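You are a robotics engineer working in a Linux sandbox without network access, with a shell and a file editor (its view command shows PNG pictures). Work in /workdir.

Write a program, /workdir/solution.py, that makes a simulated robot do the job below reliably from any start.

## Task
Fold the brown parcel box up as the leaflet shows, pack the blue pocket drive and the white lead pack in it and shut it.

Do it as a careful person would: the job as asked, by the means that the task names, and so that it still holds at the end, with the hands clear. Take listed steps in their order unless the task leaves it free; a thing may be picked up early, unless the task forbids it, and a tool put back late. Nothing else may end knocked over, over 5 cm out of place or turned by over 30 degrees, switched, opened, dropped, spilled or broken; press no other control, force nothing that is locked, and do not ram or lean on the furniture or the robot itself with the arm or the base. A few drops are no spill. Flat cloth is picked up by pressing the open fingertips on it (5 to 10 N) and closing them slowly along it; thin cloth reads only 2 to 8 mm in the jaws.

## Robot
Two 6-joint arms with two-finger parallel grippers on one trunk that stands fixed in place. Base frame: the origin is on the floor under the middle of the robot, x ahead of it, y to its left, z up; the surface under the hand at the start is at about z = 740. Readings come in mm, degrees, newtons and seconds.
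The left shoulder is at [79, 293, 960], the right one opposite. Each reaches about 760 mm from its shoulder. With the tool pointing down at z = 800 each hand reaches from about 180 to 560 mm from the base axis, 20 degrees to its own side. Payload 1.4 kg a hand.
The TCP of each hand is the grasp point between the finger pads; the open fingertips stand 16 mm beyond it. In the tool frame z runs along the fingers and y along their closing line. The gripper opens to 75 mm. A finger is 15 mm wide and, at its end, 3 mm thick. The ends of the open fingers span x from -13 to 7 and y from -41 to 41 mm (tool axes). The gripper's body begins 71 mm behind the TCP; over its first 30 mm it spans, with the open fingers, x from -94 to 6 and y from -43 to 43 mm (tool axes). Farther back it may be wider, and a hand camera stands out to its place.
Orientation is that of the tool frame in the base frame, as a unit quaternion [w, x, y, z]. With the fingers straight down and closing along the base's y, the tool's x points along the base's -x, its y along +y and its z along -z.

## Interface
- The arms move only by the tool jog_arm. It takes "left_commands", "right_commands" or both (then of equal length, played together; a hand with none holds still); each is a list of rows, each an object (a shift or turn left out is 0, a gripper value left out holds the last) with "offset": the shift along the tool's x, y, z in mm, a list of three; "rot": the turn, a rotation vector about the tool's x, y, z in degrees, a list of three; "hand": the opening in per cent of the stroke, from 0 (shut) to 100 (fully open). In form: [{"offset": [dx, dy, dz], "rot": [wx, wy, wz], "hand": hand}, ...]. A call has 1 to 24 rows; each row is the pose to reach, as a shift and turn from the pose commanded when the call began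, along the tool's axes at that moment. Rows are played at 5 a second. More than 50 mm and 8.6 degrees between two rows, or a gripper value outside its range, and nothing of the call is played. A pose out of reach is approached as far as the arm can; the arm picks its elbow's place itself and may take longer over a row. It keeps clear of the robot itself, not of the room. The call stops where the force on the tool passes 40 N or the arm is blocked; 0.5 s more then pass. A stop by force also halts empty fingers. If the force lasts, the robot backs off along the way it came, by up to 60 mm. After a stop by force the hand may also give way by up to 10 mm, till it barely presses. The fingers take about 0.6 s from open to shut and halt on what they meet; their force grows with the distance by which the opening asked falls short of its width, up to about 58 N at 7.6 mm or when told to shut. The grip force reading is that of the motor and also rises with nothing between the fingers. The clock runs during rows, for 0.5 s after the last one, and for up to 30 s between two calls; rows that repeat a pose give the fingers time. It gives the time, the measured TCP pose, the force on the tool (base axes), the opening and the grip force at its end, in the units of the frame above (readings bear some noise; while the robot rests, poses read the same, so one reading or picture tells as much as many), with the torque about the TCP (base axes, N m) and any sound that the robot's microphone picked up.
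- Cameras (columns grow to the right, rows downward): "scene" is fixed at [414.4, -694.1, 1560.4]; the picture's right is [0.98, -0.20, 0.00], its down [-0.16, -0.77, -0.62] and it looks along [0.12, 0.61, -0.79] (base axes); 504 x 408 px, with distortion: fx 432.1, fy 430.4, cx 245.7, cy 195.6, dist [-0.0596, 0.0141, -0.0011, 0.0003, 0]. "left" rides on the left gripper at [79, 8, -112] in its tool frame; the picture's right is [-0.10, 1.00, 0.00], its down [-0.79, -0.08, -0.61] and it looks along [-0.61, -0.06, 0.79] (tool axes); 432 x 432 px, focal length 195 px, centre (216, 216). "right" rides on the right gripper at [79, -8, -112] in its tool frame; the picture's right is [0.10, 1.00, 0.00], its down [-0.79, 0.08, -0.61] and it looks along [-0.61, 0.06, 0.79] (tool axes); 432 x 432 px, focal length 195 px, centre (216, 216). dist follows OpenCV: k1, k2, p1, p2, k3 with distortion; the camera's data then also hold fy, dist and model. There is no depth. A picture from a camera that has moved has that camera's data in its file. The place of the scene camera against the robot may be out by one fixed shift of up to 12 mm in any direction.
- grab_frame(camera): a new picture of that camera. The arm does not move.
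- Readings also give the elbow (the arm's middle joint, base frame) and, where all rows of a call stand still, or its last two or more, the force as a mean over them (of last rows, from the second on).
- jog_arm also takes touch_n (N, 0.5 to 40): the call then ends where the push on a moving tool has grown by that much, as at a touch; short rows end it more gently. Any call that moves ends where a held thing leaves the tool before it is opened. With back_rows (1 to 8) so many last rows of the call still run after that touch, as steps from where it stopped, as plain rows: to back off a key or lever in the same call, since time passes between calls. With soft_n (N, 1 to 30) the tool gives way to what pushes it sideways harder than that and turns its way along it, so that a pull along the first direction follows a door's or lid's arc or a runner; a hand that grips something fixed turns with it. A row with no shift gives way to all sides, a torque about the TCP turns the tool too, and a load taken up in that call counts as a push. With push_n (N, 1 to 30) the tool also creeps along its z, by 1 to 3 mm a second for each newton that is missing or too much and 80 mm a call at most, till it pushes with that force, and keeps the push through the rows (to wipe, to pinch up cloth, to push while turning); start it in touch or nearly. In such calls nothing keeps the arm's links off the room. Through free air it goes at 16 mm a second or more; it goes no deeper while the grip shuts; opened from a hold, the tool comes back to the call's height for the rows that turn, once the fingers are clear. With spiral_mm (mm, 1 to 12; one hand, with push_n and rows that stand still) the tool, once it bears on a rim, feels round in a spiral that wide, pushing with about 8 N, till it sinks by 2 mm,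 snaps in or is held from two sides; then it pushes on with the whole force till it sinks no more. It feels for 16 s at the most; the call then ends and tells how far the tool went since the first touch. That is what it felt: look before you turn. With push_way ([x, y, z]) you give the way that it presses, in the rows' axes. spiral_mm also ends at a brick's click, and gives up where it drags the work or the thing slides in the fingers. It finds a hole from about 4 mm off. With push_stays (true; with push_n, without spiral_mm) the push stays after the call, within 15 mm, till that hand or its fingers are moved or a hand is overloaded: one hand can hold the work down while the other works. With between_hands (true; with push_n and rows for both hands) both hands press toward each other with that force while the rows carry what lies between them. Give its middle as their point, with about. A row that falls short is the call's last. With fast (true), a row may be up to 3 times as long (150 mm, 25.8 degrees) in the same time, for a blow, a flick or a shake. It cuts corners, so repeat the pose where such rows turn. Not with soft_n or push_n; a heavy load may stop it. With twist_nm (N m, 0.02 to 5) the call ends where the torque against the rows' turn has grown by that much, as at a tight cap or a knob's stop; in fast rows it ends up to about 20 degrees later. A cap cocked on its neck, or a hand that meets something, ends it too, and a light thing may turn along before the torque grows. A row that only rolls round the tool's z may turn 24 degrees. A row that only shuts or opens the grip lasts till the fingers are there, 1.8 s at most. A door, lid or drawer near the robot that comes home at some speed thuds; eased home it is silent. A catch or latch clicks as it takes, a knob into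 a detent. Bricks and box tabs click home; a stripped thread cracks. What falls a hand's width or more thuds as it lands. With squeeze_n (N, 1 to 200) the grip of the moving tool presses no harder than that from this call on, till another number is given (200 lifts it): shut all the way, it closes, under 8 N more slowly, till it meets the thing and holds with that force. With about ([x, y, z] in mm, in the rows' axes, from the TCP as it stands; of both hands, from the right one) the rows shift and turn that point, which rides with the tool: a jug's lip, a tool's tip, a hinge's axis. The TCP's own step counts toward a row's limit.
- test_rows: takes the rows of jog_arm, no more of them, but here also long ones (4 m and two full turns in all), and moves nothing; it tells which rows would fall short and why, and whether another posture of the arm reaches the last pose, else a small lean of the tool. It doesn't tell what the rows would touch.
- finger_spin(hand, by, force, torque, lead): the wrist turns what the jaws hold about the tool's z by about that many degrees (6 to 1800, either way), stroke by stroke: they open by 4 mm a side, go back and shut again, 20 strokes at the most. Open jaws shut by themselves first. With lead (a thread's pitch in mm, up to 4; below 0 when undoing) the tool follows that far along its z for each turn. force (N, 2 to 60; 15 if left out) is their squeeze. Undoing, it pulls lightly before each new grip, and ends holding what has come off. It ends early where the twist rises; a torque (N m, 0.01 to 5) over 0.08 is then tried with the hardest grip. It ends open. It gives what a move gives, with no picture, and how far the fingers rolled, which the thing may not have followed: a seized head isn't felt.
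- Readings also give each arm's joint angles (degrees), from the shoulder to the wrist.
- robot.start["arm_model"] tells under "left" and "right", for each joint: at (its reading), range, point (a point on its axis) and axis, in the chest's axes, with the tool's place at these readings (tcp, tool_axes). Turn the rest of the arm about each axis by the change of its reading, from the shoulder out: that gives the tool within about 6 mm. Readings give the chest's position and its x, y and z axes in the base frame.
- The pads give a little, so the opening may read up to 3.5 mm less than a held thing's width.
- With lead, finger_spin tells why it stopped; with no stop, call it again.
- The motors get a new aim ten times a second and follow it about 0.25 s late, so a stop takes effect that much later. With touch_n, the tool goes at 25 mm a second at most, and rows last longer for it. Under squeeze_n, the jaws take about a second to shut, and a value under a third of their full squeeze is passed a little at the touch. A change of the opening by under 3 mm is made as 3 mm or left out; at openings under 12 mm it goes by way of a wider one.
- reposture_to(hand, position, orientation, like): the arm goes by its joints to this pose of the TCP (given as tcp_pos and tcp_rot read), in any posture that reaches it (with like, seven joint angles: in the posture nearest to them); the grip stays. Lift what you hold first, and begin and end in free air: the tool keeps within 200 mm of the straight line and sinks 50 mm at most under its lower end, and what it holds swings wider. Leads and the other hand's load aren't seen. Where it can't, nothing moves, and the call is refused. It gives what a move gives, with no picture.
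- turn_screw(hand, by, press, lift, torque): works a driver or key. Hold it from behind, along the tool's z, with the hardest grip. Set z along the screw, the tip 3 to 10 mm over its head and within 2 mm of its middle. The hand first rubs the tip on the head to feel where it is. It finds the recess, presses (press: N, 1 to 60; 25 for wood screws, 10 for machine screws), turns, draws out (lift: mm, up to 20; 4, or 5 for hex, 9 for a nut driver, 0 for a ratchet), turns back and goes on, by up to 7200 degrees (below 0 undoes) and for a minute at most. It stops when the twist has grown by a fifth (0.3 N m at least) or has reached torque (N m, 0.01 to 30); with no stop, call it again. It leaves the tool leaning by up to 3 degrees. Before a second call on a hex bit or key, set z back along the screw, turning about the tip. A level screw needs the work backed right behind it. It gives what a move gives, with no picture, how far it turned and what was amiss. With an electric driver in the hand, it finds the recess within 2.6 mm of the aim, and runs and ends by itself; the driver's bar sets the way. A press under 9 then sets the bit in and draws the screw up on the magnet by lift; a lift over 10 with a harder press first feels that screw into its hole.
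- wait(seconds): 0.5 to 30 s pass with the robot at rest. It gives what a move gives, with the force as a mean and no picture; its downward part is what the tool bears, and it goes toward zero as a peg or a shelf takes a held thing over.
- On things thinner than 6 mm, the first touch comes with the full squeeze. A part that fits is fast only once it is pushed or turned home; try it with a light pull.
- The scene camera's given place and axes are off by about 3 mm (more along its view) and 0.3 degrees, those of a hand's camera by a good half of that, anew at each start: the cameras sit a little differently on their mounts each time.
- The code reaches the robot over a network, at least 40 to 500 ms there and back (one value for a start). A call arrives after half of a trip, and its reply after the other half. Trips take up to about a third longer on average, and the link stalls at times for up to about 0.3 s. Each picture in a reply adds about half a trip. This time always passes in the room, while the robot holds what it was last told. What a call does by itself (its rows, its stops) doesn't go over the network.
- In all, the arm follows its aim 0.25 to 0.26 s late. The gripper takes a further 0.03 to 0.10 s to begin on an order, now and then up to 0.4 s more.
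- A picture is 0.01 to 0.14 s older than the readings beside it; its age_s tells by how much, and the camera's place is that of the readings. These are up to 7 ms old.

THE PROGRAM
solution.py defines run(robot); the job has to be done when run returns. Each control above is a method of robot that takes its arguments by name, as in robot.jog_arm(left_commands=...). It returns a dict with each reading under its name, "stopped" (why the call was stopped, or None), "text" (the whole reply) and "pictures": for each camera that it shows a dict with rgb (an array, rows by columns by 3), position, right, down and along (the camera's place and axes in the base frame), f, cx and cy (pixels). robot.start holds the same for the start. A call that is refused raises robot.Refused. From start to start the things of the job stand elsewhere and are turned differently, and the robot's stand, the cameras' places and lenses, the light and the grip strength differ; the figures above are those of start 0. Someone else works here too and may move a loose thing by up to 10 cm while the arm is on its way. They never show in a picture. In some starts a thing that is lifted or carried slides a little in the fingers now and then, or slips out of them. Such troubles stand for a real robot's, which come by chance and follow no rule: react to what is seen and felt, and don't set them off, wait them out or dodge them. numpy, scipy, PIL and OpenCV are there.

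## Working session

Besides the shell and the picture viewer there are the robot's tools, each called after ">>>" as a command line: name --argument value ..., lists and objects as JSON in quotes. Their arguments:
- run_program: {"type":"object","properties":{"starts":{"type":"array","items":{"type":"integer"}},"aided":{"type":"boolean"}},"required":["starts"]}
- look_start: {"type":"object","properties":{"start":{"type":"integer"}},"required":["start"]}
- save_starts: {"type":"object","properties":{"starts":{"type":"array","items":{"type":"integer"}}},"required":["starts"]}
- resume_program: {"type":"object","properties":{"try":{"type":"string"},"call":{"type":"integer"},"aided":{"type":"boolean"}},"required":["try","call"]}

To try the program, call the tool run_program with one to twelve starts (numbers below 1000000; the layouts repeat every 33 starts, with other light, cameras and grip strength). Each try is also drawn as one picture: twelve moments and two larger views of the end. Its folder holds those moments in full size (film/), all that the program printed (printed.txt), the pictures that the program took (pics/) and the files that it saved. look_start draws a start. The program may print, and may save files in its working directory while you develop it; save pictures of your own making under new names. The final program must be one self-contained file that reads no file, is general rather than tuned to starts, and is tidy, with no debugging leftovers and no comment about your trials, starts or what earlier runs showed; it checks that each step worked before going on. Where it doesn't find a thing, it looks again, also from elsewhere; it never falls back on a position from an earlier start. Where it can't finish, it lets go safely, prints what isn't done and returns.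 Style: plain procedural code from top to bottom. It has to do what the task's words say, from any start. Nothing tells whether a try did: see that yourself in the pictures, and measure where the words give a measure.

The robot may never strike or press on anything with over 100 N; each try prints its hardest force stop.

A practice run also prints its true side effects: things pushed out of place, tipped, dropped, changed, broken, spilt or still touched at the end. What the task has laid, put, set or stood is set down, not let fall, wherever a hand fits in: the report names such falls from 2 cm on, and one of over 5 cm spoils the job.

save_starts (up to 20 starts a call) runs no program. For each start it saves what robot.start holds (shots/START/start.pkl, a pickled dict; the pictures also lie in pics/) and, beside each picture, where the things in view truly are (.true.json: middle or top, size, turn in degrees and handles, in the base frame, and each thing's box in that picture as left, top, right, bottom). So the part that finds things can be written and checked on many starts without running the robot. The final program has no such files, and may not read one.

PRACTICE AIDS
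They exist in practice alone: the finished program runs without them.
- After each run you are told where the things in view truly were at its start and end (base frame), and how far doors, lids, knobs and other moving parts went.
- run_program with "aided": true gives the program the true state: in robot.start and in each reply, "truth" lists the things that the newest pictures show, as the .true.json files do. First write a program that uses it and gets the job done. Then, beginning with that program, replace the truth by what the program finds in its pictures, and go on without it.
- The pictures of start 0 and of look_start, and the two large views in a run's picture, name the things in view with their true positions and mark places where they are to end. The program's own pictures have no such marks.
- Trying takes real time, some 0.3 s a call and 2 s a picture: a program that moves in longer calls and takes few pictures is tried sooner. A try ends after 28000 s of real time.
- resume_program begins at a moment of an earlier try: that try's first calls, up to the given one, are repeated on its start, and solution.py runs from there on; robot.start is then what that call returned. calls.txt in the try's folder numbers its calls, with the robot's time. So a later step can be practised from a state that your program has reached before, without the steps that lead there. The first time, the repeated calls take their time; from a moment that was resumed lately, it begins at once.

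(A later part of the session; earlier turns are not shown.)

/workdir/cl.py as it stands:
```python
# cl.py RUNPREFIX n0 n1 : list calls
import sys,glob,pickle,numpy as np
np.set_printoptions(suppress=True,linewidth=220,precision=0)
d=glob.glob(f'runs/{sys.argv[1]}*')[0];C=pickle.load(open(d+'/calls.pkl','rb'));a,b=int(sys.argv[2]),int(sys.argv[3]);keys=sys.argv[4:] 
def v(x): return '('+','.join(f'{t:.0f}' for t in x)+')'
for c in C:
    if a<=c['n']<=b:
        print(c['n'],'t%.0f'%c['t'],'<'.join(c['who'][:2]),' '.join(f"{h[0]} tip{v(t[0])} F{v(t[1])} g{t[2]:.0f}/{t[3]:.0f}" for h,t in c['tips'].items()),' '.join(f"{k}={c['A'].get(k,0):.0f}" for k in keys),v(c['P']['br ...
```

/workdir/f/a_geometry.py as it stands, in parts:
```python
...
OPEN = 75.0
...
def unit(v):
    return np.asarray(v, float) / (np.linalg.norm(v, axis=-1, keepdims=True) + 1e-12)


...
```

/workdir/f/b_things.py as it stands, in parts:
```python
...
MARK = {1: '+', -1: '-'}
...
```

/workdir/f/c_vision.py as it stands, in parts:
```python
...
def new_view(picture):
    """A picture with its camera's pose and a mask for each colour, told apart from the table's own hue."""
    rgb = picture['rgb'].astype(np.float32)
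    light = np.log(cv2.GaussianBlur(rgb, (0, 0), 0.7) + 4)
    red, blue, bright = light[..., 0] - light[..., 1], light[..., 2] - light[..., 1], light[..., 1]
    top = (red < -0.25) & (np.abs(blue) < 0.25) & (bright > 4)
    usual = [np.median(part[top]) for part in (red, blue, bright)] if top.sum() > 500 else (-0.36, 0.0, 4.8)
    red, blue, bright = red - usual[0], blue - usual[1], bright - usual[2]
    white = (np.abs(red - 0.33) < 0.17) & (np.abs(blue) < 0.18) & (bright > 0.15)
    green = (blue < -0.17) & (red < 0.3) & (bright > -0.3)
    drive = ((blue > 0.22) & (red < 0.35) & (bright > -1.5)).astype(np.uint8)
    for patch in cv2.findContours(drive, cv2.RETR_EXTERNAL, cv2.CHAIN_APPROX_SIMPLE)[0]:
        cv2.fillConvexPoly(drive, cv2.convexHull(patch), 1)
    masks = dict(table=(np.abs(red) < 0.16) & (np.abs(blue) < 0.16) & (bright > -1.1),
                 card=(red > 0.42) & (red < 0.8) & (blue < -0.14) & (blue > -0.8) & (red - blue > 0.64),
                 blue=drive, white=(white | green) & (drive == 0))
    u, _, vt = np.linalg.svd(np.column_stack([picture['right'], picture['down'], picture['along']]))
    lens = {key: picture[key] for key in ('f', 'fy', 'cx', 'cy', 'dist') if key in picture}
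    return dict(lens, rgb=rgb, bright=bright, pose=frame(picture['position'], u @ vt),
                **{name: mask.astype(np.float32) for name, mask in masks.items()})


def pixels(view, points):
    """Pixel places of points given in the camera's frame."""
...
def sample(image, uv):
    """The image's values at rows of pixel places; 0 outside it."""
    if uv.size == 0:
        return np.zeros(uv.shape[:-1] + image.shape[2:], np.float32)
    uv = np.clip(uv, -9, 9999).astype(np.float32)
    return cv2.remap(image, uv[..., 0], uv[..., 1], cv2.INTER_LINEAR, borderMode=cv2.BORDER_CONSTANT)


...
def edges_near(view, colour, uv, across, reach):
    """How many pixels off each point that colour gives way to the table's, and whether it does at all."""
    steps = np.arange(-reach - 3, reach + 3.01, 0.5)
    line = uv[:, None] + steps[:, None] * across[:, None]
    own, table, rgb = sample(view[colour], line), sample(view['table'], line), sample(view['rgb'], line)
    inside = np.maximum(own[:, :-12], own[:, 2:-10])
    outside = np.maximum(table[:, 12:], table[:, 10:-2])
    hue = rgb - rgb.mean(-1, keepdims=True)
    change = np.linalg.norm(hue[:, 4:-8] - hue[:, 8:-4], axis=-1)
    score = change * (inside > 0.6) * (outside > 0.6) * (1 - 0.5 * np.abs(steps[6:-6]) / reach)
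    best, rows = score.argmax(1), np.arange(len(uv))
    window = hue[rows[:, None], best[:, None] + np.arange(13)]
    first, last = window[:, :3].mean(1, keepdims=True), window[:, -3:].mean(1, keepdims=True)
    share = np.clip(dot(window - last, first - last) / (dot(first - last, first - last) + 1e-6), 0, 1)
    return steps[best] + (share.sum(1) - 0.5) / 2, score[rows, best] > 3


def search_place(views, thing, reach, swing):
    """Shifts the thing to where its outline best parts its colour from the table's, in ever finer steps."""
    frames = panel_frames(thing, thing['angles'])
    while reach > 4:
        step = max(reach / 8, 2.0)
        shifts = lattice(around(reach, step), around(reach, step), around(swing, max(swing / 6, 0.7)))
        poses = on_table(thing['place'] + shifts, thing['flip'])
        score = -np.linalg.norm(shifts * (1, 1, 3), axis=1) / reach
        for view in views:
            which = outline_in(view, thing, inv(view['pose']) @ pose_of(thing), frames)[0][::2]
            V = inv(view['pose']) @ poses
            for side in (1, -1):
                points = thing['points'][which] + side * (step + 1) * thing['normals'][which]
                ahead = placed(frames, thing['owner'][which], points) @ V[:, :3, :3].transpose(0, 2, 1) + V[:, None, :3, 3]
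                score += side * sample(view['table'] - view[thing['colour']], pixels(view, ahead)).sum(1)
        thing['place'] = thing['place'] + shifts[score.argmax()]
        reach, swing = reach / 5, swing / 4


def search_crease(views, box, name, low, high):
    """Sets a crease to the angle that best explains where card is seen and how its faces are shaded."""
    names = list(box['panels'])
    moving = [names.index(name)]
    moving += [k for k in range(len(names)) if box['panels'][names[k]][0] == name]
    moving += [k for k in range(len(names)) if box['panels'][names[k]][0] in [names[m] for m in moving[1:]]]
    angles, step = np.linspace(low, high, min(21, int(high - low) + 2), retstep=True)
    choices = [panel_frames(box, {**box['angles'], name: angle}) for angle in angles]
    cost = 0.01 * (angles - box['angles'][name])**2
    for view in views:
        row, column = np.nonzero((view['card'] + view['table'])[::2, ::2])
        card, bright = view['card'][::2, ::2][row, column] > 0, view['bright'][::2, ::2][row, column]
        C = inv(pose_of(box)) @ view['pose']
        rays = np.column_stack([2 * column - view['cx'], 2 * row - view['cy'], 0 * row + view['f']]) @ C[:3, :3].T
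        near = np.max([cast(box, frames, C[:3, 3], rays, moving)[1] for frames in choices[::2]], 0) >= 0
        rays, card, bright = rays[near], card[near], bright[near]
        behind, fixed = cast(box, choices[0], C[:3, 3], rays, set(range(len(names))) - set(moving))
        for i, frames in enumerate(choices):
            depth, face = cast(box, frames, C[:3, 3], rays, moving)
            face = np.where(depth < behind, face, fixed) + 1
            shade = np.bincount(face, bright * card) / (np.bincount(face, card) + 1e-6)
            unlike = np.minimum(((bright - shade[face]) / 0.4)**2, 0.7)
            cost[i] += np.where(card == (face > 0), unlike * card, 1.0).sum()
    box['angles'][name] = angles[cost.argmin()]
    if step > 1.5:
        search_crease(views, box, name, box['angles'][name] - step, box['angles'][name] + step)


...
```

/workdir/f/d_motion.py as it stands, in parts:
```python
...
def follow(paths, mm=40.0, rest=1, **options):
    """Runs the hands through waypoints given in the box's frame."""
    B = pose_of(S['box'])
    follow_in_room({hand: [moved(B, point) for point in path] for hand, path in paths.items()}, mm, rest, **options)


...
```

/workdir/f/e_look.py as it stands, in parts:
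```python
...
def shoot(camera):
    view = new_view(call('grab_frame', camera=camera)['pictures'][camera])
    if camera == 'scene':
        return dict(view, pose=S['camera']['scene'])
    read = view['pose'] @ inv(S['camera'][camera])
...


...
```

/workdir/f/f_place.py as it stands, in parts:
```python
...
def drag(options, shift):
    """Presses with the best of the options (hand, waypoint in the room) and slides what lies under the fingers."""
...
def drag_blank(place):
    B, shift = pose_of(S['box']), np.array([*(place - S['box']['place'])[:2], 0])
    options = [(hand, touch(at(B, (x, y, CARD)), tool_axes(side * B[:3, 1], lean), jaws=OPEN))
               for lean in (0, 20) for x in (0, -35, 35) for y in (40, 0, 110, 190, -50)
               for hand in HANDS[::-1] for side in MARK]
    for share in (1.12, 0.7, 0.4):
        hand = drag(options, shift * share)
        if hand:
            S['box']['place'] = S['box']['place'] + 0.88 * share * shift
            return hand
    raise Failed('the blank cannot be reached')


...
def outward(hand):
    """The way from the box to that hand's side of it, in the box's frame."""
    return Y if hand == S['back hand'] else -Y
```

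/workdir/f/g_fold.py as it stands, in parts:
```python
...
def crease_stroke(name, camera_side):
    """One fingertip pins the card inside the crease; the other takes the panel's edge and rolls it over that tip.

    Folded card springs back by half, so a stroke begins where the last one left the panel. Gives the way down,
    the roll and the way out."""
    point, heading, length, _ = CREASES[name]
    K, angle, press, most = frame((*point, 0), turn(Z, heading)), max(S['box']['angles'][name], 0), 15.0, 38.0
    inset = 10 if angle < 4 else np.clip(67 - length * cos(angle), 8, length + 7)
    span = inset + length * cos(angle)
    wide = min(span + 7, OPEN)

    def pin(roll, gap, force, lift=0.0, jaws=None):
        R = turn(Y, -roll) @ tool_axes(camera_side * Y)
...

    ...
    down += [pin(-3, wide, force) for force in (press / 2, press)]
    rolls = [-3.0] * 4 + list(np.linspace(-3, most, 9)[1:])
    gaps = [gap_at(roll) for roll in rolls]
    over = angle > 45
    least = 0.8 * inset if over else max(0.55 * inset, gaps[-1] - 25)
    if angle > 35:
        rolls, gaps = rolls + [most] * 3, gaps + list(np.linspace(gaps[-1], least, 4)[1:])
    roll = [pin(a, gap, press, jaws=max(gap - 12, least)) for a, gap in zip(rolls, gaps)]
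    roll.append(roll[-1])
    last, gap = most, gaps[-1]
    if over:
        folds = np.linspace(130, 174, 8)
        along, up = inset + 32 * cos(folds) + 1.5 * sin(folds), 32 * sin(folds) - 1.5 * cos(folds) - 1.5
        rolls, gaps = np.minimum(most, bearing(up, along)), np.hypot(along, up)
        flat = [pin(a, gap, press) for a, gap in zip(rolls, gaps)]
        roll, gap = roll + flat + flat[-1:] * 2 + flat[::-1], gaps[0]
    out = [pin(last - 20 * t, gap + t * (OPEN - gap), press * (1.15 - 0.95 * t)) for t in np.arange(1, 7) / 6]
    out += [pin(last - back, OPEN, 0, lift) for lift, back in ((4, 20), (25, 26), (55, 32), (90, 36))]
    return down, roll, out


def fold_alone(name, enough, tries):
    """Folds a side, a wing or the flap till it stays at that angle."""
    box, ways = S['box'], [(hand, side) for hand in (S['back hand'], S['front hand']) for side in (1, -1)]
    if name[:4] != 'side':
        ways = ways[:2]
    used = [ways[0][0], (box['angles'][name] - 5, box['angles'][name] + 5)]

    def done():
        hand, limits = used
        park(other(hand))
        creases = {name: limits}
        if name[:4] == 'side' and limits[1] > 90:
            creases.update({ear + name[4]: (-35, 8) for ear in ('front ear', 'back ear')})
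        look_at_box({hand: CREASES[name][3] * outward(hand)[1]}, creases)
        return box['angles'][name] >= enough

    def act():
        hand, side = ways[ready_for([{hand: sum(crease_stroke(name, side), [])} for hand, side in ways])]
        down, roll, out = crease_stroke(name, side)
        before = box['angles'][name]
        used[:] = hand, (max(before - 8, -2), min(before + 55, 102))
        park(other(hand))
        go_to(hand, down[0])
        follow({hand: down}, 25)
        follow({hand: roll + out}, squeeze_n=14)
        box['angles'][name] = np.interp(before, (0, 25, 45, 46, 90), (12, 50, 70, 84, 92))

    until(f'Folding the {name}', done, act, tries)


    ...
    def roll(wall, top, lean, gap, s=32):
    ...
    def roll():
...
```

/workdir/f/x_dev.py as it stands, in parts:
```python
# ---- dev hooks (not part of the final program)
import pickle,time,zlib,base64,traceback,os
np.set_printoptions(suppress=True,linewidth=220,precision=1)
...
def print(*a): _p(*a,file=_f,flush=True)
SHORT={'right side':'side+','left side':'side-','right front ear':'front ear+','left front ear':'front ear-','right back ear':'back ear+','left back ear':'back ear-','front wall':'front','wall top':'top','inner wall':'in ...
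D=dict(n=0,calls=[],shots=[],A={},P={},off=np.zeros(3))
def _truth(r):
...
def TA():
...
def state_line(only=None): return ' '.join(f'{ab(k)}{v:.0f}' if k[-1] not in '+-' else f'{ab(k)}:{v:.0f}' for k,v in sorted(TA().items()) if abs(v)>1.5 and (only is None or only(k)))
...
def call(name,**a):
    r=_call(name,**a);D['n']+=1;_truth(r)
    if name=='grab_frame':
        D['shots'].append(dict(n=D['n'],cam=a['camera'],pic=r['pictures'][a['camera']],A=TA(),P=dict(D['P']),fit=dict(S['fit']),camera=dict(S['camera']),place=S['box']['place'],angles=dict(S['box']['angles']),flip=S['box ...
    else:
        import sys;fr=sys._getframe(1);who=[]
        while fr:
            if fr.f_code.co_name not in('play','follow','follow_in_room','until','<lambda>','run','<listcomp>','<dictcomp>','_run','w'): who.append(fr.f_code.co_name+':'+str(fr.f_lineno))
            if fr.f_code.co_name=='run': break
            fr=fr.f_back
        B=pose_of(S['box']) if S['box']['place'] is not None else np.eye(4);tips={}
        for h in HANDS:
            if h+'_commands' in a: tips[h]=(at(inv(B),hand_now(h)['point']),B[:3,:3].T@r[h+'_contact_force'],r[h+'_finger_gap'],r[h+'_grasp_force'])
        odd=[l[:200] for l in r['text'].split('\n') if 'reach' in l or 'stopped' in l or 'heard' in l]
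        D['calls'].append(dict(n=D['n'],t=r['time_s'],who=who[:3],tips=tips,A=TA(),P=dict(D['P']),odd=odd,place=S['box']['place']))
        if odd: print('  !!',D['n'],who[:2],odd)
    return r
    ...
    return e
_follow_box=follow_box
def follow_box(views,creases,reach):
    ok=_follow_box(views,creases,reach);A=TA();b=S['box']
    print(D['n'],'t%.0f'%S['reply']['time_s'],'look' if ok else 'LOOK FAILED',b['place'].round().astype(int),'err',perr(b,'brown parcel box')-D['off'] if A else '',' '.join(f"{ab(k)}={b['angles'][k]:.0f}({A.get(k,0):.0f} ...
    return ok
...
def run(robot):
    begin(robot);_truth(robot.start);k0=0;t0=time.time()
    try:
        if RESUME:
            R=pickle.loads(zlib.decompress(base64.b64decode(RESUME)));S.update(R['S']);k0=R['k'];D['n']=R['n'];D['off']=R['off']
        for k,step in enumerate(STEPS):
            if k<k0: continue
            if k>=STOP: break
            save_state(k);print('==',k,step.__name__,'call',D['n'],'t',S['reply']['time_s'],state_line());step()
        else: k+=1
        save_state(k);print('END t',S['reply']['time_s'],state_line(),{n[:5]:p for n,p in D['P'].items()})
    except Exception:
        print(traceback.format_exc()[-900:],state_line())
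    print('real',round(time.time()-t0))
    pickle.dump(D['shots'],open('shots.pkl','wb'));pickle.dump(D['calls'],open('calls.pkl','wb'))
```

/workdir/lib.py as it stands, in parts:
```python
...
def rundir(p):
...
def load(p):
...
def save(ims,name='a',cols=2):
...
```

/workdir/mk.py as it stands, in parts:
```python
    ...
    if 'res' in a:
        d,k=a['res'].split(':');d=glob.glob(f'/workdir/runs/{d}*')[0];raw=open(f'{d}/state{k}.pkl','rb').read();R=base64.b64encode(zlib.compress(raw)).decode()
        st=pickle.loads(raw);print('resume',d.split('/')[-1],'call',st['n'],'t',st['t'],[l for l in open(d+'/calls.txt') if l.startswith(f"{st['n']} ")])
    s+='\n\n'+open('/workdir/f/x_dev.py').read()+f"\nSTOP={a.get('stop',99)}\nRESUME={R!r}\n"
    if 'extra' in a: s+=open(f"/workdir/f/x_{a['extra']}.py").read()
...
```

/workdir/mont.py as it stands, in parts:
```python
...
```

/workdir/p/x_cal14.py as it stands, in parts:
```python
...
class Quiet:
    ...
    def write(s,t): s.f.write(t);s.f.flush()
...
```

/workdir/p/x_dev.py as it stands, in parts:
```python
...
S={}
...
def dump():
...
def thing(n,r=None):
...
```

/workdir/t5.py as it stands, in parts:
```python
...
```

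View /workdir/v/a.png

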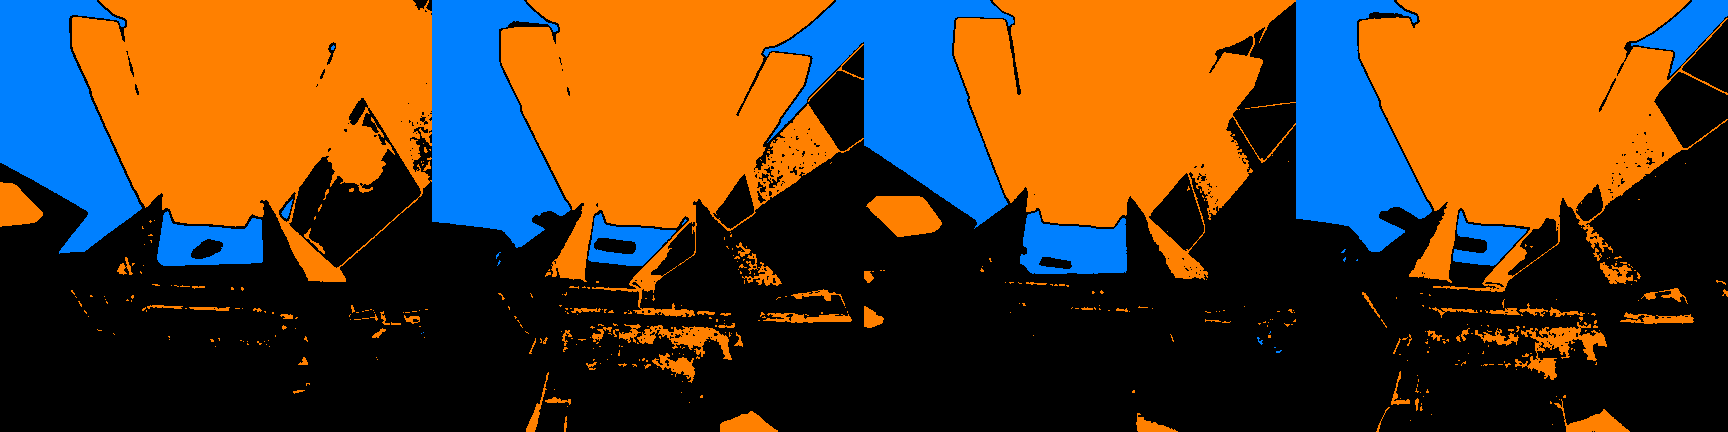

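```bash
cd /workdir; cat vw.py; cat t2.py; ls runs | tr '\n' ' '
```

```text
import pickle,glob,sys
from mont import mont
ims=[];lab=[]
for a in sys.argv[3:]:
    r,i=a.split(':');L=pickle.load(open(glob.glob(f'runs/{r}*')[0]+'/log.pkl','rb'))
    for k in i.split(','): ims.append(L[int(k)]['pic']['rgb'][...,::-1].copy());lab.append(r+':'+k)
mont(ims,'v/a.png',int(sys.argv[1]),float(sys.argv[2]),lab)
import time,pickle,glob,sys
for f in ('a_geometry','b_things','c_vision'): exec(open(f'f/{f}.py').read())
np.set_printoptions(suppress=True,linewidth=200,precision=1)
FIT={'left':np.array([1.84, 0.5, -0.23, -1.1, 5.52, 2.01, -7.23, 3.35, -1.92, 0.23, -1.23, -0.16, 0.08, 0.11, -0.8, 0.99, -1.77]),
'right':np.array([0.38, 0.75, 0.05, 2.88, 1.69, 4.57, 13.4, -1.03, -1.8, 0.07, -1.14, -0.15, -0.15, -0.07, -0.31, -1.05, -2.59])}
SHORT={'right side':'side+','left side':'side-','right front ear':'front ear+','left front ear':'front ear-','right back ear':'back ear+','left back ear':'back ear-','front wall':'front','wall top':'top','inner wall':'inner','back wall':'back','lid':'lid','lid flap':'flap','right lid wing':'wing+','left lid wing':'wing-'}
rng=np.random.default_rng(0)
def case(run,idx,names):
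    L=pickle.load(open(glob.glob(f'runs/{run}*')[0]+'/log.pkl','rb'));views=[];box=new_box()
    for i in idx:
        e=L[i];h=e['cam'];v=new_view(e['pic']);T=read_pose(e['last'],h);x=FIT[h]
        v['pose']=true_pose(h,T,x)@inv(T)@v['pose']@frame(x[14:17],turn(x[11:14]));views.append(v)
    A={};
    for tr in [l['truth'] for l in L[:max(idx)+1]]+[e['last']['truth'],e['truth']]:
        for t in tr or []:
            if 'now' in t: A[SHORT[t['name'][17:]]]=t['now']
            if t['name']=='brown parcel box': P=np.array([*t['centre'][:2],t['yaw']])
    box['angles'].update(A);A=dict(box['angles'])
    for k in range(2):
        box['place']=P+rng.uniform(-1,1,3)*(15,15,5);box['angles']=dict(A)
        for n in names: box['angles'][n]+=rng.uniform(-15,15)
        t0=time.time();search_place(views,box,32,12);p1=box['place']-P
        fit_outline(views,box,(5,),angle_spread=6)
        for n in names: search_crease(views,box,n,25)
        a1=[box['angles'][n]-A[n] for n in names]
        q=fit_outline(views,box,(3,3))[0]
        print(run,idx,'%.2f'%q,p1,box['place']-P,np.array([A[n] for n in names]),np.array(a1),np.array([box['angles'][n]-A[n] for n in names]),{n:round(box['angles'][n]-A[n]) for n in A if n not in names and abs(box['angles'][n]-A[n])>3},round(time.time()-t0,1))
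    return views,box
if __name__=='__main__':
  case('014',[0],['side-']);case('014',[1],['side+'])
  case('027',[2,3],['side+','side-']);case('027',[3],['side+','side-']);case('027',[2],['front ear+','front ear-']);case('027',[3],['back ear+','back ear-'])
  case('020',[1],['front ear+','front ear-']);case('020',[2],['back ear+','back ear-'])
  case('022',[1,2],['front','top','inner']);case('034',[0,1],['front','top','inner'])
  case('038',[0],['wing+','flap']);case('038',[1],['wing-','flap']);case('051',[1,2],['back','lid','flap']);case('051',[4,5],['back','lid'])
003_start0 004_start14 004_start7 005_start14 006_start14 007_start14 008_start14 009_start14 010_start14 011_start14 012_start14 013_start14 014_start14 015_start14 016_start14 017_start14 018_start14 019_start14 020_start14 021_start14 022_start14 023_start14 024_start14 025_start14 026_start14 027_start14 028_start14 029_start14 030_start14 031_start14 032_start14 033_start14 034_start14 035_start14 036_start14 037_start14 038_start14 039_start14 040_start14 041_start14 042_start14 043_start14 044_start14 045_start14 046_start14 047_start14 048_start14 049_start14 050_start14 051_start14 052_start0 052_start14 052_start2 052_start26 053_start0 053_start14 053_start2 053_start26 
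```

```bash
cd /workdir; cat > t6.py <<'E'
from lib import *
import matplotlib
E
python3 t6.py 2>&1 | tail -1; cat > t6.py <<'E'
from lib import *
def feats(rgb):
    light=np.log(cv2.GaussianBlur(rgb.astype(np.float32),(0,0),0.7)+4);red,blue,bright=light[...,0]-light[...,1],light[...,2]-light[...,1],light[...,1]
    top=(red<-0.25)&(np.abs(blue)<0.25)&(bright>4);u=[np.median(p[top]) for p in(red,blue,bright)]
    return red-u[0],blue-u[1],bright-u[2]
pics=[load(r)[n]['pic']['rgb'] for r,n in (('053_start0',71),('053_start2',73),('053_start26',159))]
for r,i in (('027',2),('027',3),('034',0),('051',1),('051',2),('051',4),('038',1)):
    pics.append(pickle.load(open(rundir(r)+'/log.pkl','rb'))[i]['pic']['rgb'])
ims=[]
for p in pics:
    red,blue,bright=feats(p);dim=np.clip(-bright,0.2,1.2)
    card=(red>0.42)&(red<0.6+0.16*dim)&(blue<-0.14)&(blue>-0.4-0.35*dim)&(red-blue>0.64)&(bright>-1.35)
    old=(red > 0.42) & (red < 0.8) & (blue < -0.14) & (blue > -0.8) & (red - blue > 0.64)
    m=np.zeros_like(p);m[old]=(255,0,0);m[card]=(255,200,0);ims+=[p,m]
save(ims,cols=4)
E
python3 t6.py
```

```text
ModuleNotFoundError: No module named 'matplotlib'
```

View /workdir/v/a.png

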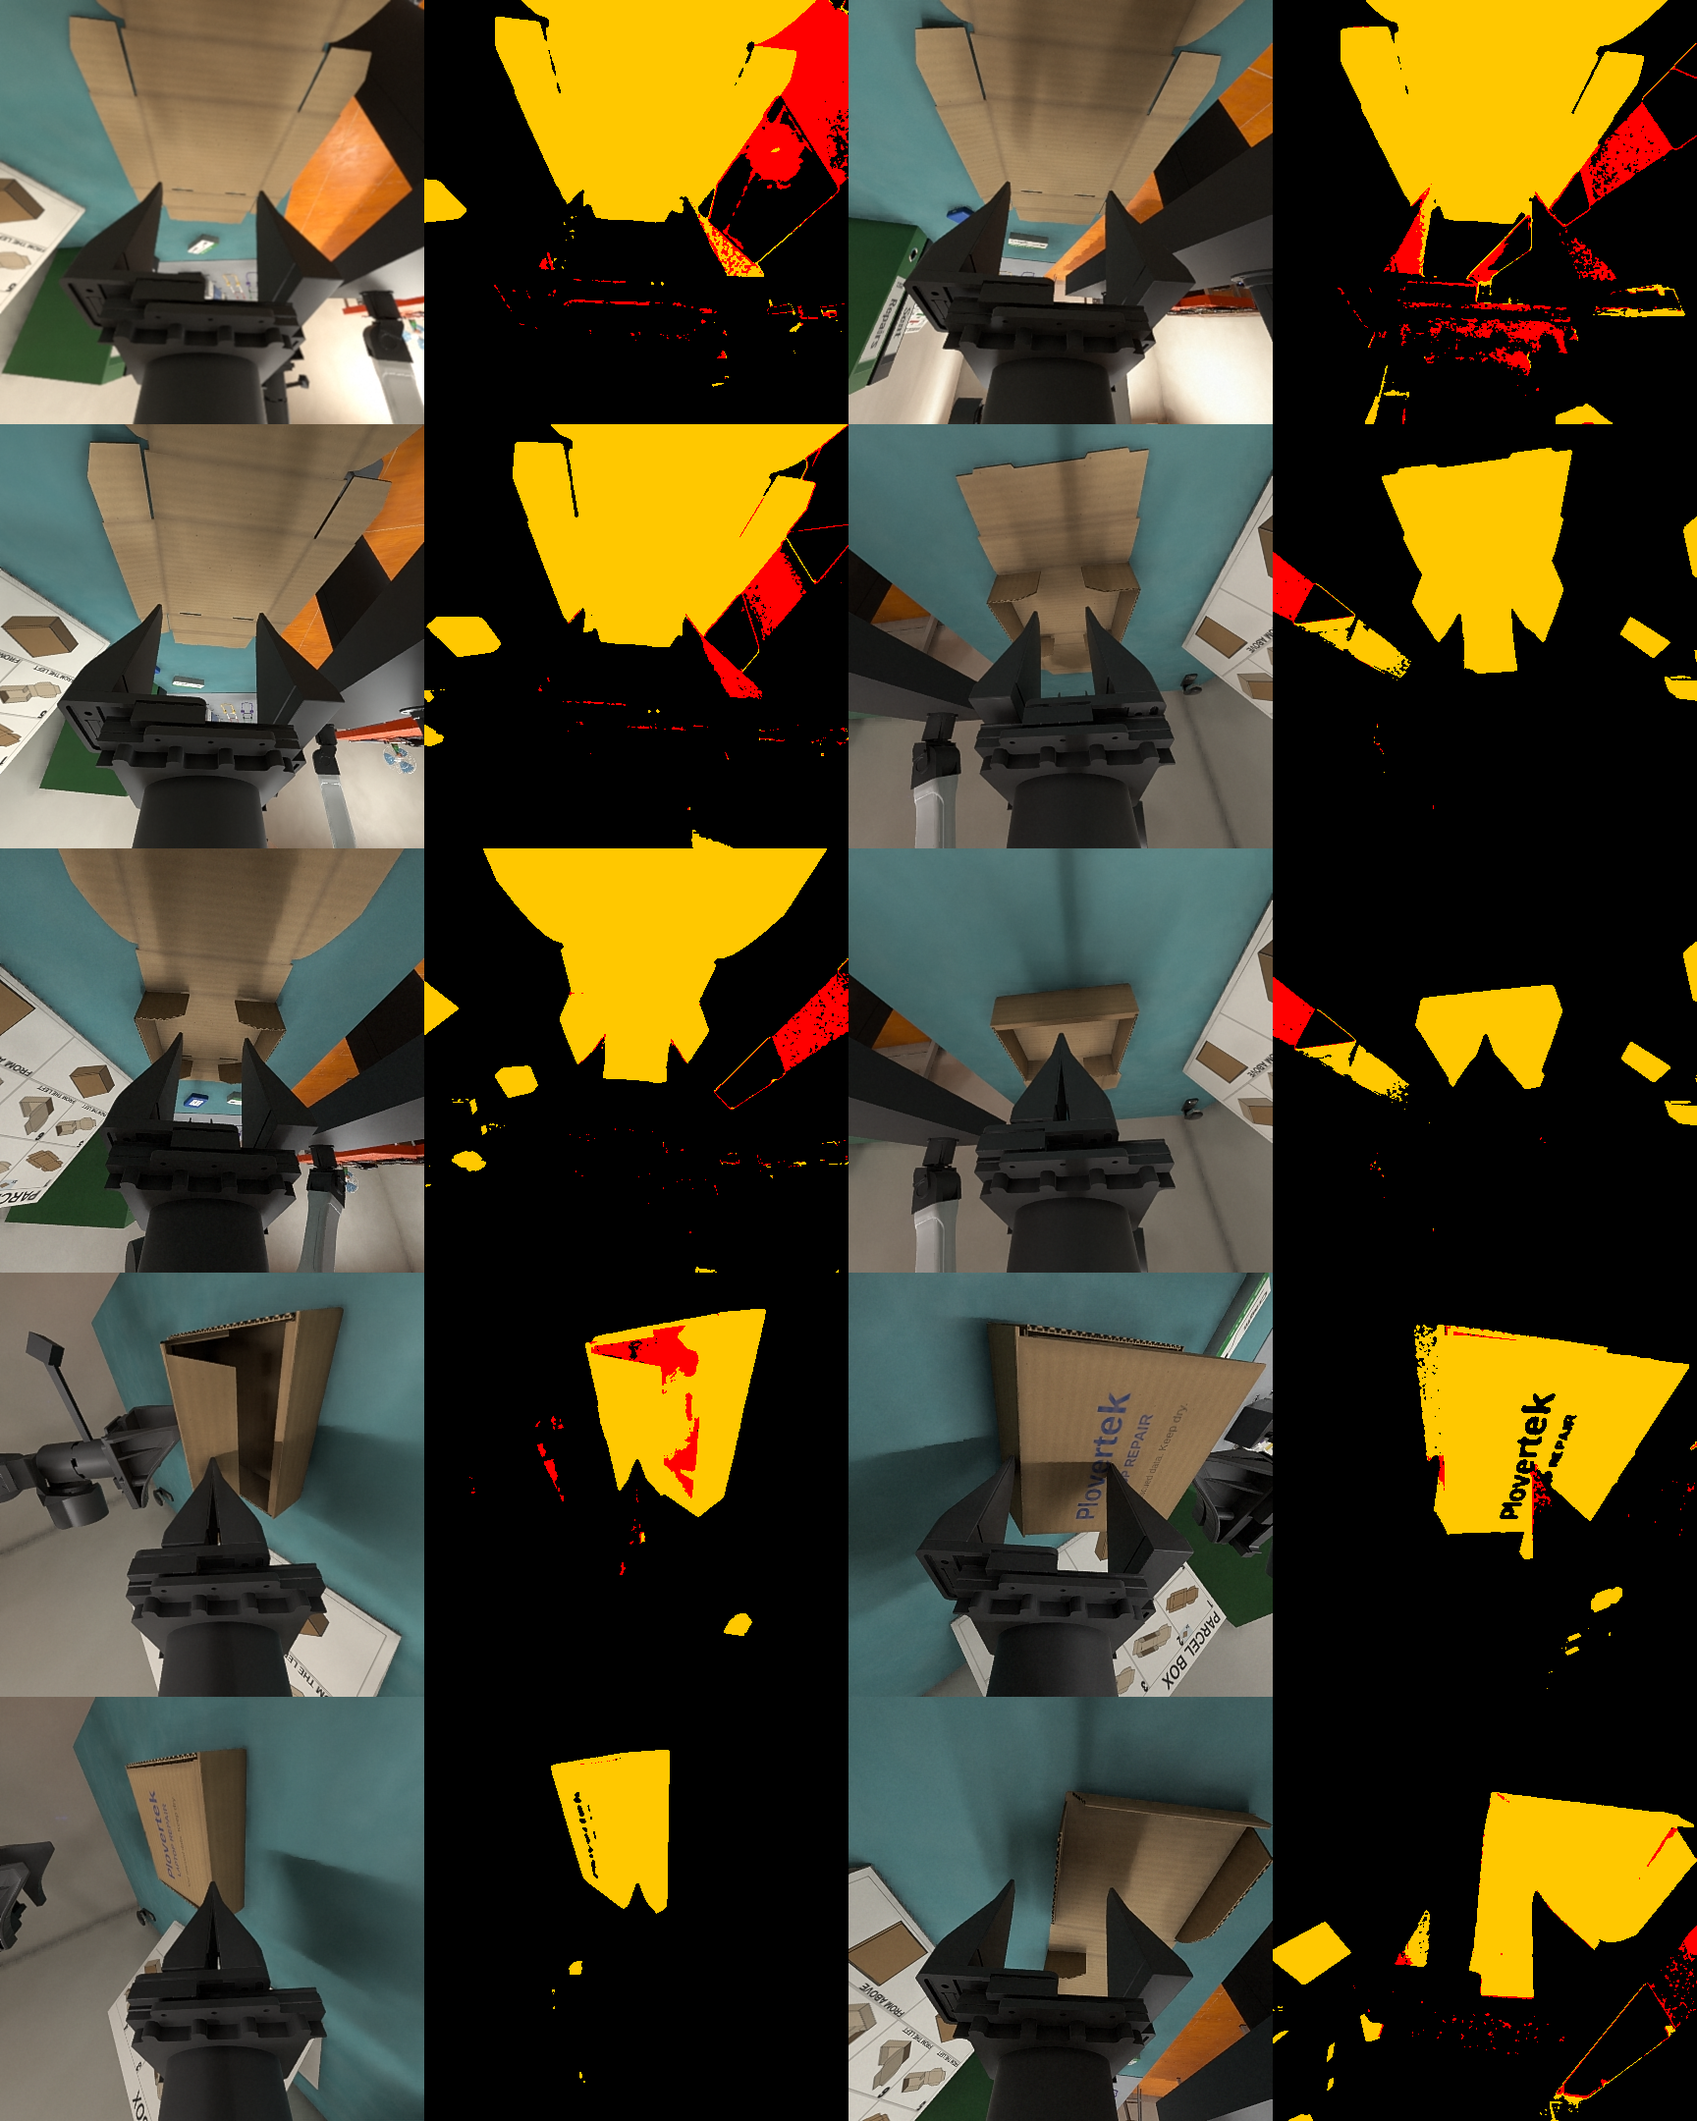

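```bash
cd /workdir; cat > ed.py <<'E'
def ed(p,*pairs):
    p='/workdir/f/'+p;s=open(p).read()
    for a,b in zip(pairs[::2],pairs[1::2]):
        assert s.count(a)==1,(s.count(a),a)
        s=s.replace(a,b)
    open(p,'w').write(s)
E
python3 - <<'E'
from ed import ed
ed('c_vision.py','''    masks = dict(table=(np.abs(red) < 0.16) & (np.abs(blue) < 0.16) & (bright > -1.1),
                 card=(red > 0.42) & (red < 0.8) & (blue < -0.14) & (blue > -0.8) & (red - blue > 0.64),
''','''    shade = np.clip(-bright, 0.2, 1.2)
    brown = (red > 0.42) & (blue < -0.14) & (red - blue > 0.64) & (bright > -1.35)
    orange = (red > 0.6 + 0.16 * shade) | (blue < -0.4 - 0.35 * shade)
    masks = dict(table=(np.abs(red) < 0.16) & (np.abs(blue) < 0.16) & (bright > -1.1),
                 card=brown & ~orange, floor=brown & (red > 0.8),
''','''    """How many pixels off each point that colour gives way to the table's, and whether it does at all."""''','''    """How many pixels off each point that colour gives way to the background, and whether it does at all."""''',
'''    own, table, rgb = sample(view[colour], line), sample(view['table'], line), sample(view['rgb'], line)
''','''    own, rgb = sample(view[colour], line), sample(view['rgb'], line)
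    beyond = 1 - own if colour == 'card' and reach < 6 else sample(view['table'], line)
''','outside = np.maximum(table[:, 12:], table[:, 10:-2])','outside = np.maximum(beyond[:, 12:], beyond[:, 10:-2])',
"np.nonzero((view['card'] + view['table'])[::2, ::2])","np.nonzero((view['card'] + view['table'] + view['floor'])[::2, ::2])",
"sample(view['table'] - view[thing['colour']], pixels(view, ahead))","sample(view['table'] + view['floor'] - view[thing['colour']], pixels(view, ahead))")
ed('g_fold.py','''    Folded card springs back by half, so a stroke begins where the last one left the panel. Gives the way down,
    the roll and the way out."""''','''    Folded card springs back by half, so a stroke begins where the last one left the panel. Gives its stages."""''',
'''    roll.append(roll[-1])
    last, gap = most, gaps[-1]
''','''    stages, gap = [down, roll[:4], roll[4:]], gaps[-1]
''','''        roll, gap = roll + flat + flat[-1:] * 2 + flat[::-1], gaps[0]
    out = [pin(last - 20 * t, gap + t * (OPEN - gap), press * (1.15 - 0.95 * t)) for t in np.arange(1, 7) / 6]
    out += [pin(last - back, OPEN, 0, lift) for lift, back in ((4, 20), (25, 26), (55, 32), (90, 36))]
    return down, roll, out
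''','''        stages, gap = stages + [flat, flat[::-1]], gaps[0]
    out = [pin(most - 20 * t, gap + t * (OPEN - gap), press * (1.15 - 0.95 * t)) for t in np.arange(1, 7) / 6]
    return stages + [out + [pin(most - back, OPEN, 0, lift) for lift, back in ((4, 20), (25, 26), (55, 32), (90, 36))]]
''','''    box, ways = S['box'], [(hand, side) for hand in (S['back hand'], S['front hand']) for side in (1, -1)]
''','''    box, behind = S['box'], -1 if name[-1] == '-' else 1
    ways = [(hand, side * behind * outward(hand)[1]) for hand in (S['back hand'], S['front hand']) for side in MARK]
''','''        down, roll, out = crease_stroke(name, side)
''','''        down, *stages = crease_stroke(name, side)
''','''        follow({hand: roll + out}, squeeze_n=14)
''','''        for stage in stages:
            follow({hand: stage}, squeeze_n=14)
''')
ed('x_dev.py','''    ok=_follow_box(views,creases,reach);A=TA();b=S['box']
''','''    b=S['box'];D['looks'].append(dict(n=[v['n'] for v in views],creases=dict(creases),reach=reach,place=b['place'],angles=dict(b['angles']),flip=b['flip'],off=D['off'],A=TA(),P=dict(D['P'])))
    ok=_follow_box(views,creases,reach);A=TA()
''',"D=dict(n=0,","D=dict(looks=[],n=0,","_follow_box=follow_box\n","_shoot=shoot\ndef shoot(c):\n    v=_shoot(c);v['n']=D['n'];return v\n_follow_box=follow_box\n",
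"pickle.dump(D['calls'],open('calls.pkl','wb'))","pickle.dump(D['calls'],open('calls.pkl','wb'));pickle.dump(D['looks'],open('looks.pkl','wb'))",
"print(traceback.format_exc()[-900:],state_line())","e=sys.exc_info()[1];print('FAILED',e if isinstance(e,Failed) else traceback.format_exc()[-900:],state_line())","import pickle,time","import sys,pickle,time","        import sys;fr=","        fr=")
E
python3 t5.py; sed -i 's/d=glob.glob(f.runs\/{sys.argv\[1\]}\*.)\[0\]/d=(glob.glob(f"runs\/{sys.argv[1]}") or glob.glob(f"runs\/{sys.argv[1]}*"))[0]/' cl.py; sed -i "s/d=glob.glob(f'\/workdir\/runs\/{d}\*')\[0\]/d=(glob.glob(f'\/workdir\/runs\/{d}') or glob.glob(f'\/workdir\/runs\/{d}*'))[0]/" mk.py; python3 cl.py 053_start0 50 72 side-
```

```text
053_start0 71 [ 407.9 -104.   163.4] [403. -99. 164.   1.   0.] 12.0 0.2
 search [ 399.9 -106.   163.4]
 fit 0.8766233766233766 [ 401.6 -103.6  163.8] -0.3175305059848146
 crease 1.733333333333333
 fit 0.9713114754098361 [ 401.8 -103.2  163.8] -0.209222091551573
053_start2 73 [323.4 -27.9 190.6] [ 309.  -29. -169.    2.    0.] 25.206865181405192 23.1
 search [317.4 -31.9 190.6]
 fit 0.8847736625514403 [317.6 -29.8 191.1] 22.49053137329718
 crease 32.05
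 fit 0.898876404494382 [317.7 -29.5 191.1] 25.25500450200545
053_start26 159 [ 364.4 -275.9  165.1] [ 331. -274.  164.    1.    0.] 43.34805751689648 20.2
 search [ 344.4 -275.9  164. ]
 fit 0.9629629629629629 [ 345.4 -272.3  164.2] 24.69477527058968
 crease 26.5
 fit 0.9731800766283525 [ 345.3 -272.3  164.2] 21.801460418866228
053_start2 100 [300.  -32.  192.7] [ 291.  -34. -167.    2.    0.] 48.54409053650719 29.6
 search [300.  -36.  192.7]
 fit 0.9656862745098039 [299.4 -33.9 192.7] 34.58809132911098
 crease 37.599999999999994
 fit 0.8928571428571429 [299.5 -34.  192.6] 34.895978904002185
50 t111 travel:602<view_from:691 r tip(-0,70,109) F(3,-0,-2) g75/0 side-=0 (527,-114,167,1,0)
52 t113 travel:602<drag:957 r tip(-1,109,73) F(5,3,0) g75/0 side-=0 (527,-114,167,1,0)
53 t115 drag:958<drag_blank:971 r tip(1,110,4) F(6,4,3) g75/0 side-=0 (527,-114,167,1,0)
54 t119 drag:960<drag_blank:971 r tip(139,121,3) F(-5,-1,8) g74/0 side-=0 (428,-107,163,2,0)
55 t120 rise:622<drag:961 r tip(153,124,64) F(-0,0,-2) g75/0 side-=0 (427,-107,163,2,0)
56 t122 rise:622<view_from:690 r tip(26,115,105) F(0,-1,-1) g75/0 side-=0 (427,-107,163,2,0)
57 t123 travel:602<view_from:691 r tip(-1,91,111) F(-2,-2,-1) g75/0 side-=0 (427,-107,163,2,0)
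59 t126 travel:602<drag:957 r tip(-1,39,75) F(2,2,-0) g75/0 side-=0 (427,-107,163,2,0)
60 t127 drag:958<drag_blank:971 r tip(-1,39,8) F(1,1,2) g75/0 side-=0 (427,-107,163,2,0)
61 t130 drag:960<drag_blank:971 r tip(29,39,3) F(-5,1,11) g74/0 side-=0 (412,-102,164,1,0)
62 t131 rise:622<drag:961 r tip(42,40,64) F(1,0,-2) g75/0 side-=0 (409,-101,164,1,0)
63 t132 rise:622<view_from:690 r tip(11,40,104) F(-0,1,-2) g75/0 side-=0 (409,-101,164,1,0)
64 t134 travel:602<view_from:691 r tip(0,91,111) F(-2,-1,0) g75/0 side-=0 (409,-101,164,1,0)
66 t138 travel:602<go_to:606 r tip(-107,-0,58) F(4,4,0) g66/0 side-=0 (409,-101,164,1,0)
67 t140 act:1106<fold_alone:1110 r tip(-109,-0,-3) F(6,3,14) g66/0 side-=0 (409,-101,164,1,0)
68 t146 act:1107<fold_alone:1110 r tip(-114,1,96) F(4,3,-0) g75/0 side-=0 (403,-99,164,1,0)
69 t147 rise:622<view_from:690 r tip(-115,2,111) F(5,3,0) g75/0 side-=0 (403,-99,164,1,0)
70 t150 travel:602<view_from:691 r tip(1,70,111) F(-3,-2,-0) g75/0 side-=0 (403,-99,164,1,0)
72 t153 travel:602<park:634 r tip(25,295,191) F(0,0,-1) g75/0 side-=0 (403,-99,164,1,0)
```

```bash
cd /workdir; python3 - <<'E'
from ed import ed
ed('f_place.py','''    for share in (1.12, 0.7, 0.4):
        hand = drag(options, shift * share)
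        if hand:
            S['box']['place'] = S['box']['place'] + 0.88 * share * shift
''','''    for share in (1, 0.7, 0.4):
        hand = drag(options, 1.3 * share * shift + 18 * unit(shift))
        if hand:
            S['box']['place'] = S['box']['place'] + share * shift
''')
E
python3 mock.py 14 0; python3 mk.py
```

```text
14 |1 home[388 -84 180] |2 drag_[402 -88 189] |3 |4 |5 |6 |7 carry[388 -72 180] move_[425 -76 0] move_[353 -76 0] |8 {'l:move_item:118<w:45<act:179': -2} t 821 pics 62 cpu 3
0 |1 home[388 -84 180] |2 drag_[386 -100 167] |3 carry[388 -84 180] |4 |5 |6 |7 move_[425 -88 0] pull_[563 136 115] move_[353 -88 0] |8 carry[388 -84 174]  t 803 pics 65 cpu 4
```

>>> run_program --starts '[14,0]' --aided true

```text
start 14: the program ran to its end; ended at 309 s after 134 calls; force stops 0; side effects: none; picture: runs/054_start14/film.png
truly, at the start (base frame, mm): brown parcel box middle [457.0, -95.0, 741.0], turned -170.0 degrees; blue pocket drive middle [451.0, 251.0, 748.0], turned 68.0 degrees; brown parcel box inside top [458.0, -97.0, 743.0], turned -170.0 degrees; white lead pack middle [299.0, 215.0, 750.0], turned -19.0 degrees; brown parcel box right side middle [350.0, -114.0, 741.0], turned to 0.0 degrees (shut 90.0, open 0.0); brown parcel box right front ear middle [332.0, -8.0, 741.0], turned to -0.0 degrees (shut 90.0, open 0.0); brown parcel box front wall middle [439.0, 9.0, 741.0], turned to -0.0 degrees (shut 90.0, open 0.0); brown parcel box right back ear middle [368.0, -218.0, 741.0], turned to 0.0 degrees (shut 90.0, open 0.0); brown parcel box wall top middle [435.0, 37.0, 741.0], turned to -0.0 degrees (shut 90.0, open 0.0); brown parcel box inner wall middle [430.0, 64.0, 741.0], turned to 0.0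 degrees (shut 90.0, open 0.0); brown parcel box back wall middle [475.0, -200.0, 741.0], turned to -0.0 degrees (shut 90.0, open 0.0); brown parcel box left side middle [565.0, -77.0, 741.0], turned to 0.0 degrees (shut 90.0, open 0.0); brown parcel box left front ear middle [546.0, 29.0, 741.0], turned to -0.0 degrees (shut 90.0, open 0.0); brown parcel box right lid wing middle [396.0, -320.0, 741.0], turned to 0.0 degrees (shut 90.0, open 0.0); brown parcel box left back ear middle [582.0, -181.0, 741.0], turned to 0.0 degrees (shut 90.0, open 0.0); brown parcel box lid middle [493.0, -300.0, 741.0], turned to 0.0 degrees (shut 90.0, open 0.0)
truly, at the end (base frame, mm): brown parcel box middle [257.0, -144.0, 741.0], turned -157.0 degrees; blue pocket drive middle [451.0, 251.0, 748.0], turned 68.0 degrees; brown parcel box inside top [258.0, -145.0, 743.0], turned -157.0 degrees; white lead pack middle [299.0, 215.0, 750.0], turned -19.0 degrees; brown parcel box back wall middle [299.0, -241.0, 742.0], turned to 0.1 degrees (shut 90.0, open 0.0); brown parcel box left back ear middle [396.0, -199.0, 753.0], turned to 0.2 degrees (shut 90.0, open 0.0); brown parcel box left side middle [354.0, -102.0, 753.0], turned to 27.8 degrees (shut 90.0, open 0.0); brown parcel box right back ear middle [199.0, -284.0, 742.0], turned to 0.3 degrees (shut 90.0, open 0.0); brown parcel box lid middle [339.0, -334.0, 742.0], turned to -0.1 degrees (shut 90.0, open 0.0); brown parcel box right side middle [157.0, -187.0, 742.0], turned to 0.3 degrees (shut 90.0, open 0.0); brown parcel box left lid wing middle [431.0, -298.0, 742.0], turned to 0.3 degrees (shut 90.0, open 0.0); brown parcel box right lid wing middle [250.0, -376.0, 742.0], turned to 0.2 degrees (shut 90.0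, open 0.0); brown parcel box front wall middle [215.0, -46.0, 742.0], turned to 0.2 degrees (shut 90.0, open 0.0); brown parcel box left front ear middle [311.0, -3.0, 753.0], turned to 0.1 degrees (shut 90.0, open 0.0); brown parcel box wall top middle [204.0, -21.0, 742.0], turned to -0.1 degrees (shut 90.0, open 0.0); brown parcel box right front ear middle [115.0, -88.0, 742.0], turned to 0.1 degrees (shut 90.0, open 0.0)
truly, parts that move: brown parcel box right side turns from 90 (shut) to 0 (open) degrees: 0 at the start, 0 to 0.3 on the way, 0.3 at the end; brown parcel box right front ear turns from 90 (shut) to 0 (open) degrees: -0 at the start, -0 to 0.4 on the way, 0.1 at the end; brown parcel box front wall turns from 90 (shut) to 0 (open) degrees: -0 at the start, -0 to 0.5 on the way, 0.2 at the end; brown parcel box right back ear turns from 90 (shut) to 0 (open) degrees: 0 at the start, 0 to 0.4 on the way, 0.3 at the end; brown parcel box wall top turns from 90 (shut) to 0 (open) degrees: -0 at the start, -0.1 to -0 on the way, -0.1 at the end; brown parcel box inner wall turns from 90 (shut) to 0 (open) degrees: 0 at the start, 0 to 0 on the way, -0 at the end; brown parcel box back wall turns from 90 (shut) to 0 (open) degrees: -0 at the start, -0 to 0.1 on the way, 0.1 at the end; brown parcel box left side turns from 90 (shut) to 0 (open) degrees: 0 at the start, 0 to 61.8 on the way, 27.8 at the end

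start 0: the program ran to its end; ended at 278 s after 136 calls; force stops 0; side effects: carton on the floor; carton left side is still touched; picture: runs/054_start0/film.png
truly, at the start (base frame, mm): brown parcel box middle [527.0, -114.0, 741.0], turned 167.0 degrees; blue pocket drive middle [673.0, 95.0, 748.0], turned -155.0 degrees; brown parcel box inside top [527.0, -115.0, 743.0], turned 167.0 degrees; white lead pack middle [490.0, 202.0, 750.0], turned -130.0 degrees; brown parcel box lid flap middle [460.0, -410.0, 741.0], turned to 0.0 degrees (shut 90.0, open 0.0); brown parcel box right front ear middle [445.0, 15.0, 741.0], turned to -0.0 degrees (shut 90.0, open 0.0); brown parcel box right lid wing middle [385.0, -297.0, 741.0], turned to 0.0 degrees (shut 90.0, open 0.0); brown parcel box inner wall middle [562.0, 44.0, 741.0], turned to 0.0 degrees (shut 90.0, open 0.0); brown parcel box lid middle [482.0, -316.0, 741.0], turned to 0.0 degrees (shut 90.0, open 0.0); brown parcel box wall top middle [556.0, 17.0, 741.0], turned to -0.0 degrees (shut 90.0, open 0.0); brown parcel box front wall middle [550.0, -10.0, 741.0], turned to -0.0 degrees (shut 90.0, open 0.0); brown parcel box right side middle [421.0, -90.0, 741.0], turned to 0.0 degrees (shut 90.0, open 0.0); brown parcel box left lid wing middle [577.0, -340.0, 741.0], turned to 0.0 degrees (shut 90.0, open 0.0); brown parcel box right back ear middle [398.0, -193.0, 741.0], turned to 0.0 degrees (shut 90.0, open 0.0); brown parcel box back wall middle [504.0, -217.0, 741.0], turned to -0.0 degrees (shut 90.0, open 0.0); brown parcel box left front ear middle [656.0, -33.0, 741.0], turned to -0.0 degrees (shut 90.0, open 0.0)
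truly, at the end (base frame, mm): brown parcel box middle [201.0, -111.0, 85.0], turned -31.0 degrees; blue pocket drive middle [673.0, 95.0, 748.0], turned -155.0 degrees; white lead pack middle [490.0, 202.0, 750.0], turned -130.0 degrees
truly, parts that move: brown parcel box lid flap turns from 90 (shut) to 0 (open) degrees: 0 at the start, 0 to 0 on the way, -0 at the end; brown parcel box right front ear turns from 90 (shut) to 0 (open) degrees: -0 at the start, -0 to 0.4 on the way, 0 at the end; brown parcel box right lid wing turns from 90 (shut) to 0 (open) degrees: 0 at the start, 0 to 0.5 on the way, 0.5 at the end; brown parcel box inner wall turns from 90 (shut) to 0 (open) degrees: 0 at the start, 0 to 0 on the way, -0 at the end; brown parcel box lid turns from 90 (shut) to 0 (open) degrees: 0 at the start, -0.2 to 0 on the way, -0 at the end; brown parcel box wall top turns from 90 (shut) to 0 (open) degrees: -0 at the start, -0.1 to -0 on the way, -0.1 at the end; brown parcel box front wall turns from 90 (shut) to 0 (open) degrees: -0 at the start, -0 to 0.6 on the way, 0.4 at the end; brown parcel box right side turns from 90 (shut) to 0 (open) degrees: 0 at the start, 0 to 0.2 on the way, 0.2 at the end
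```

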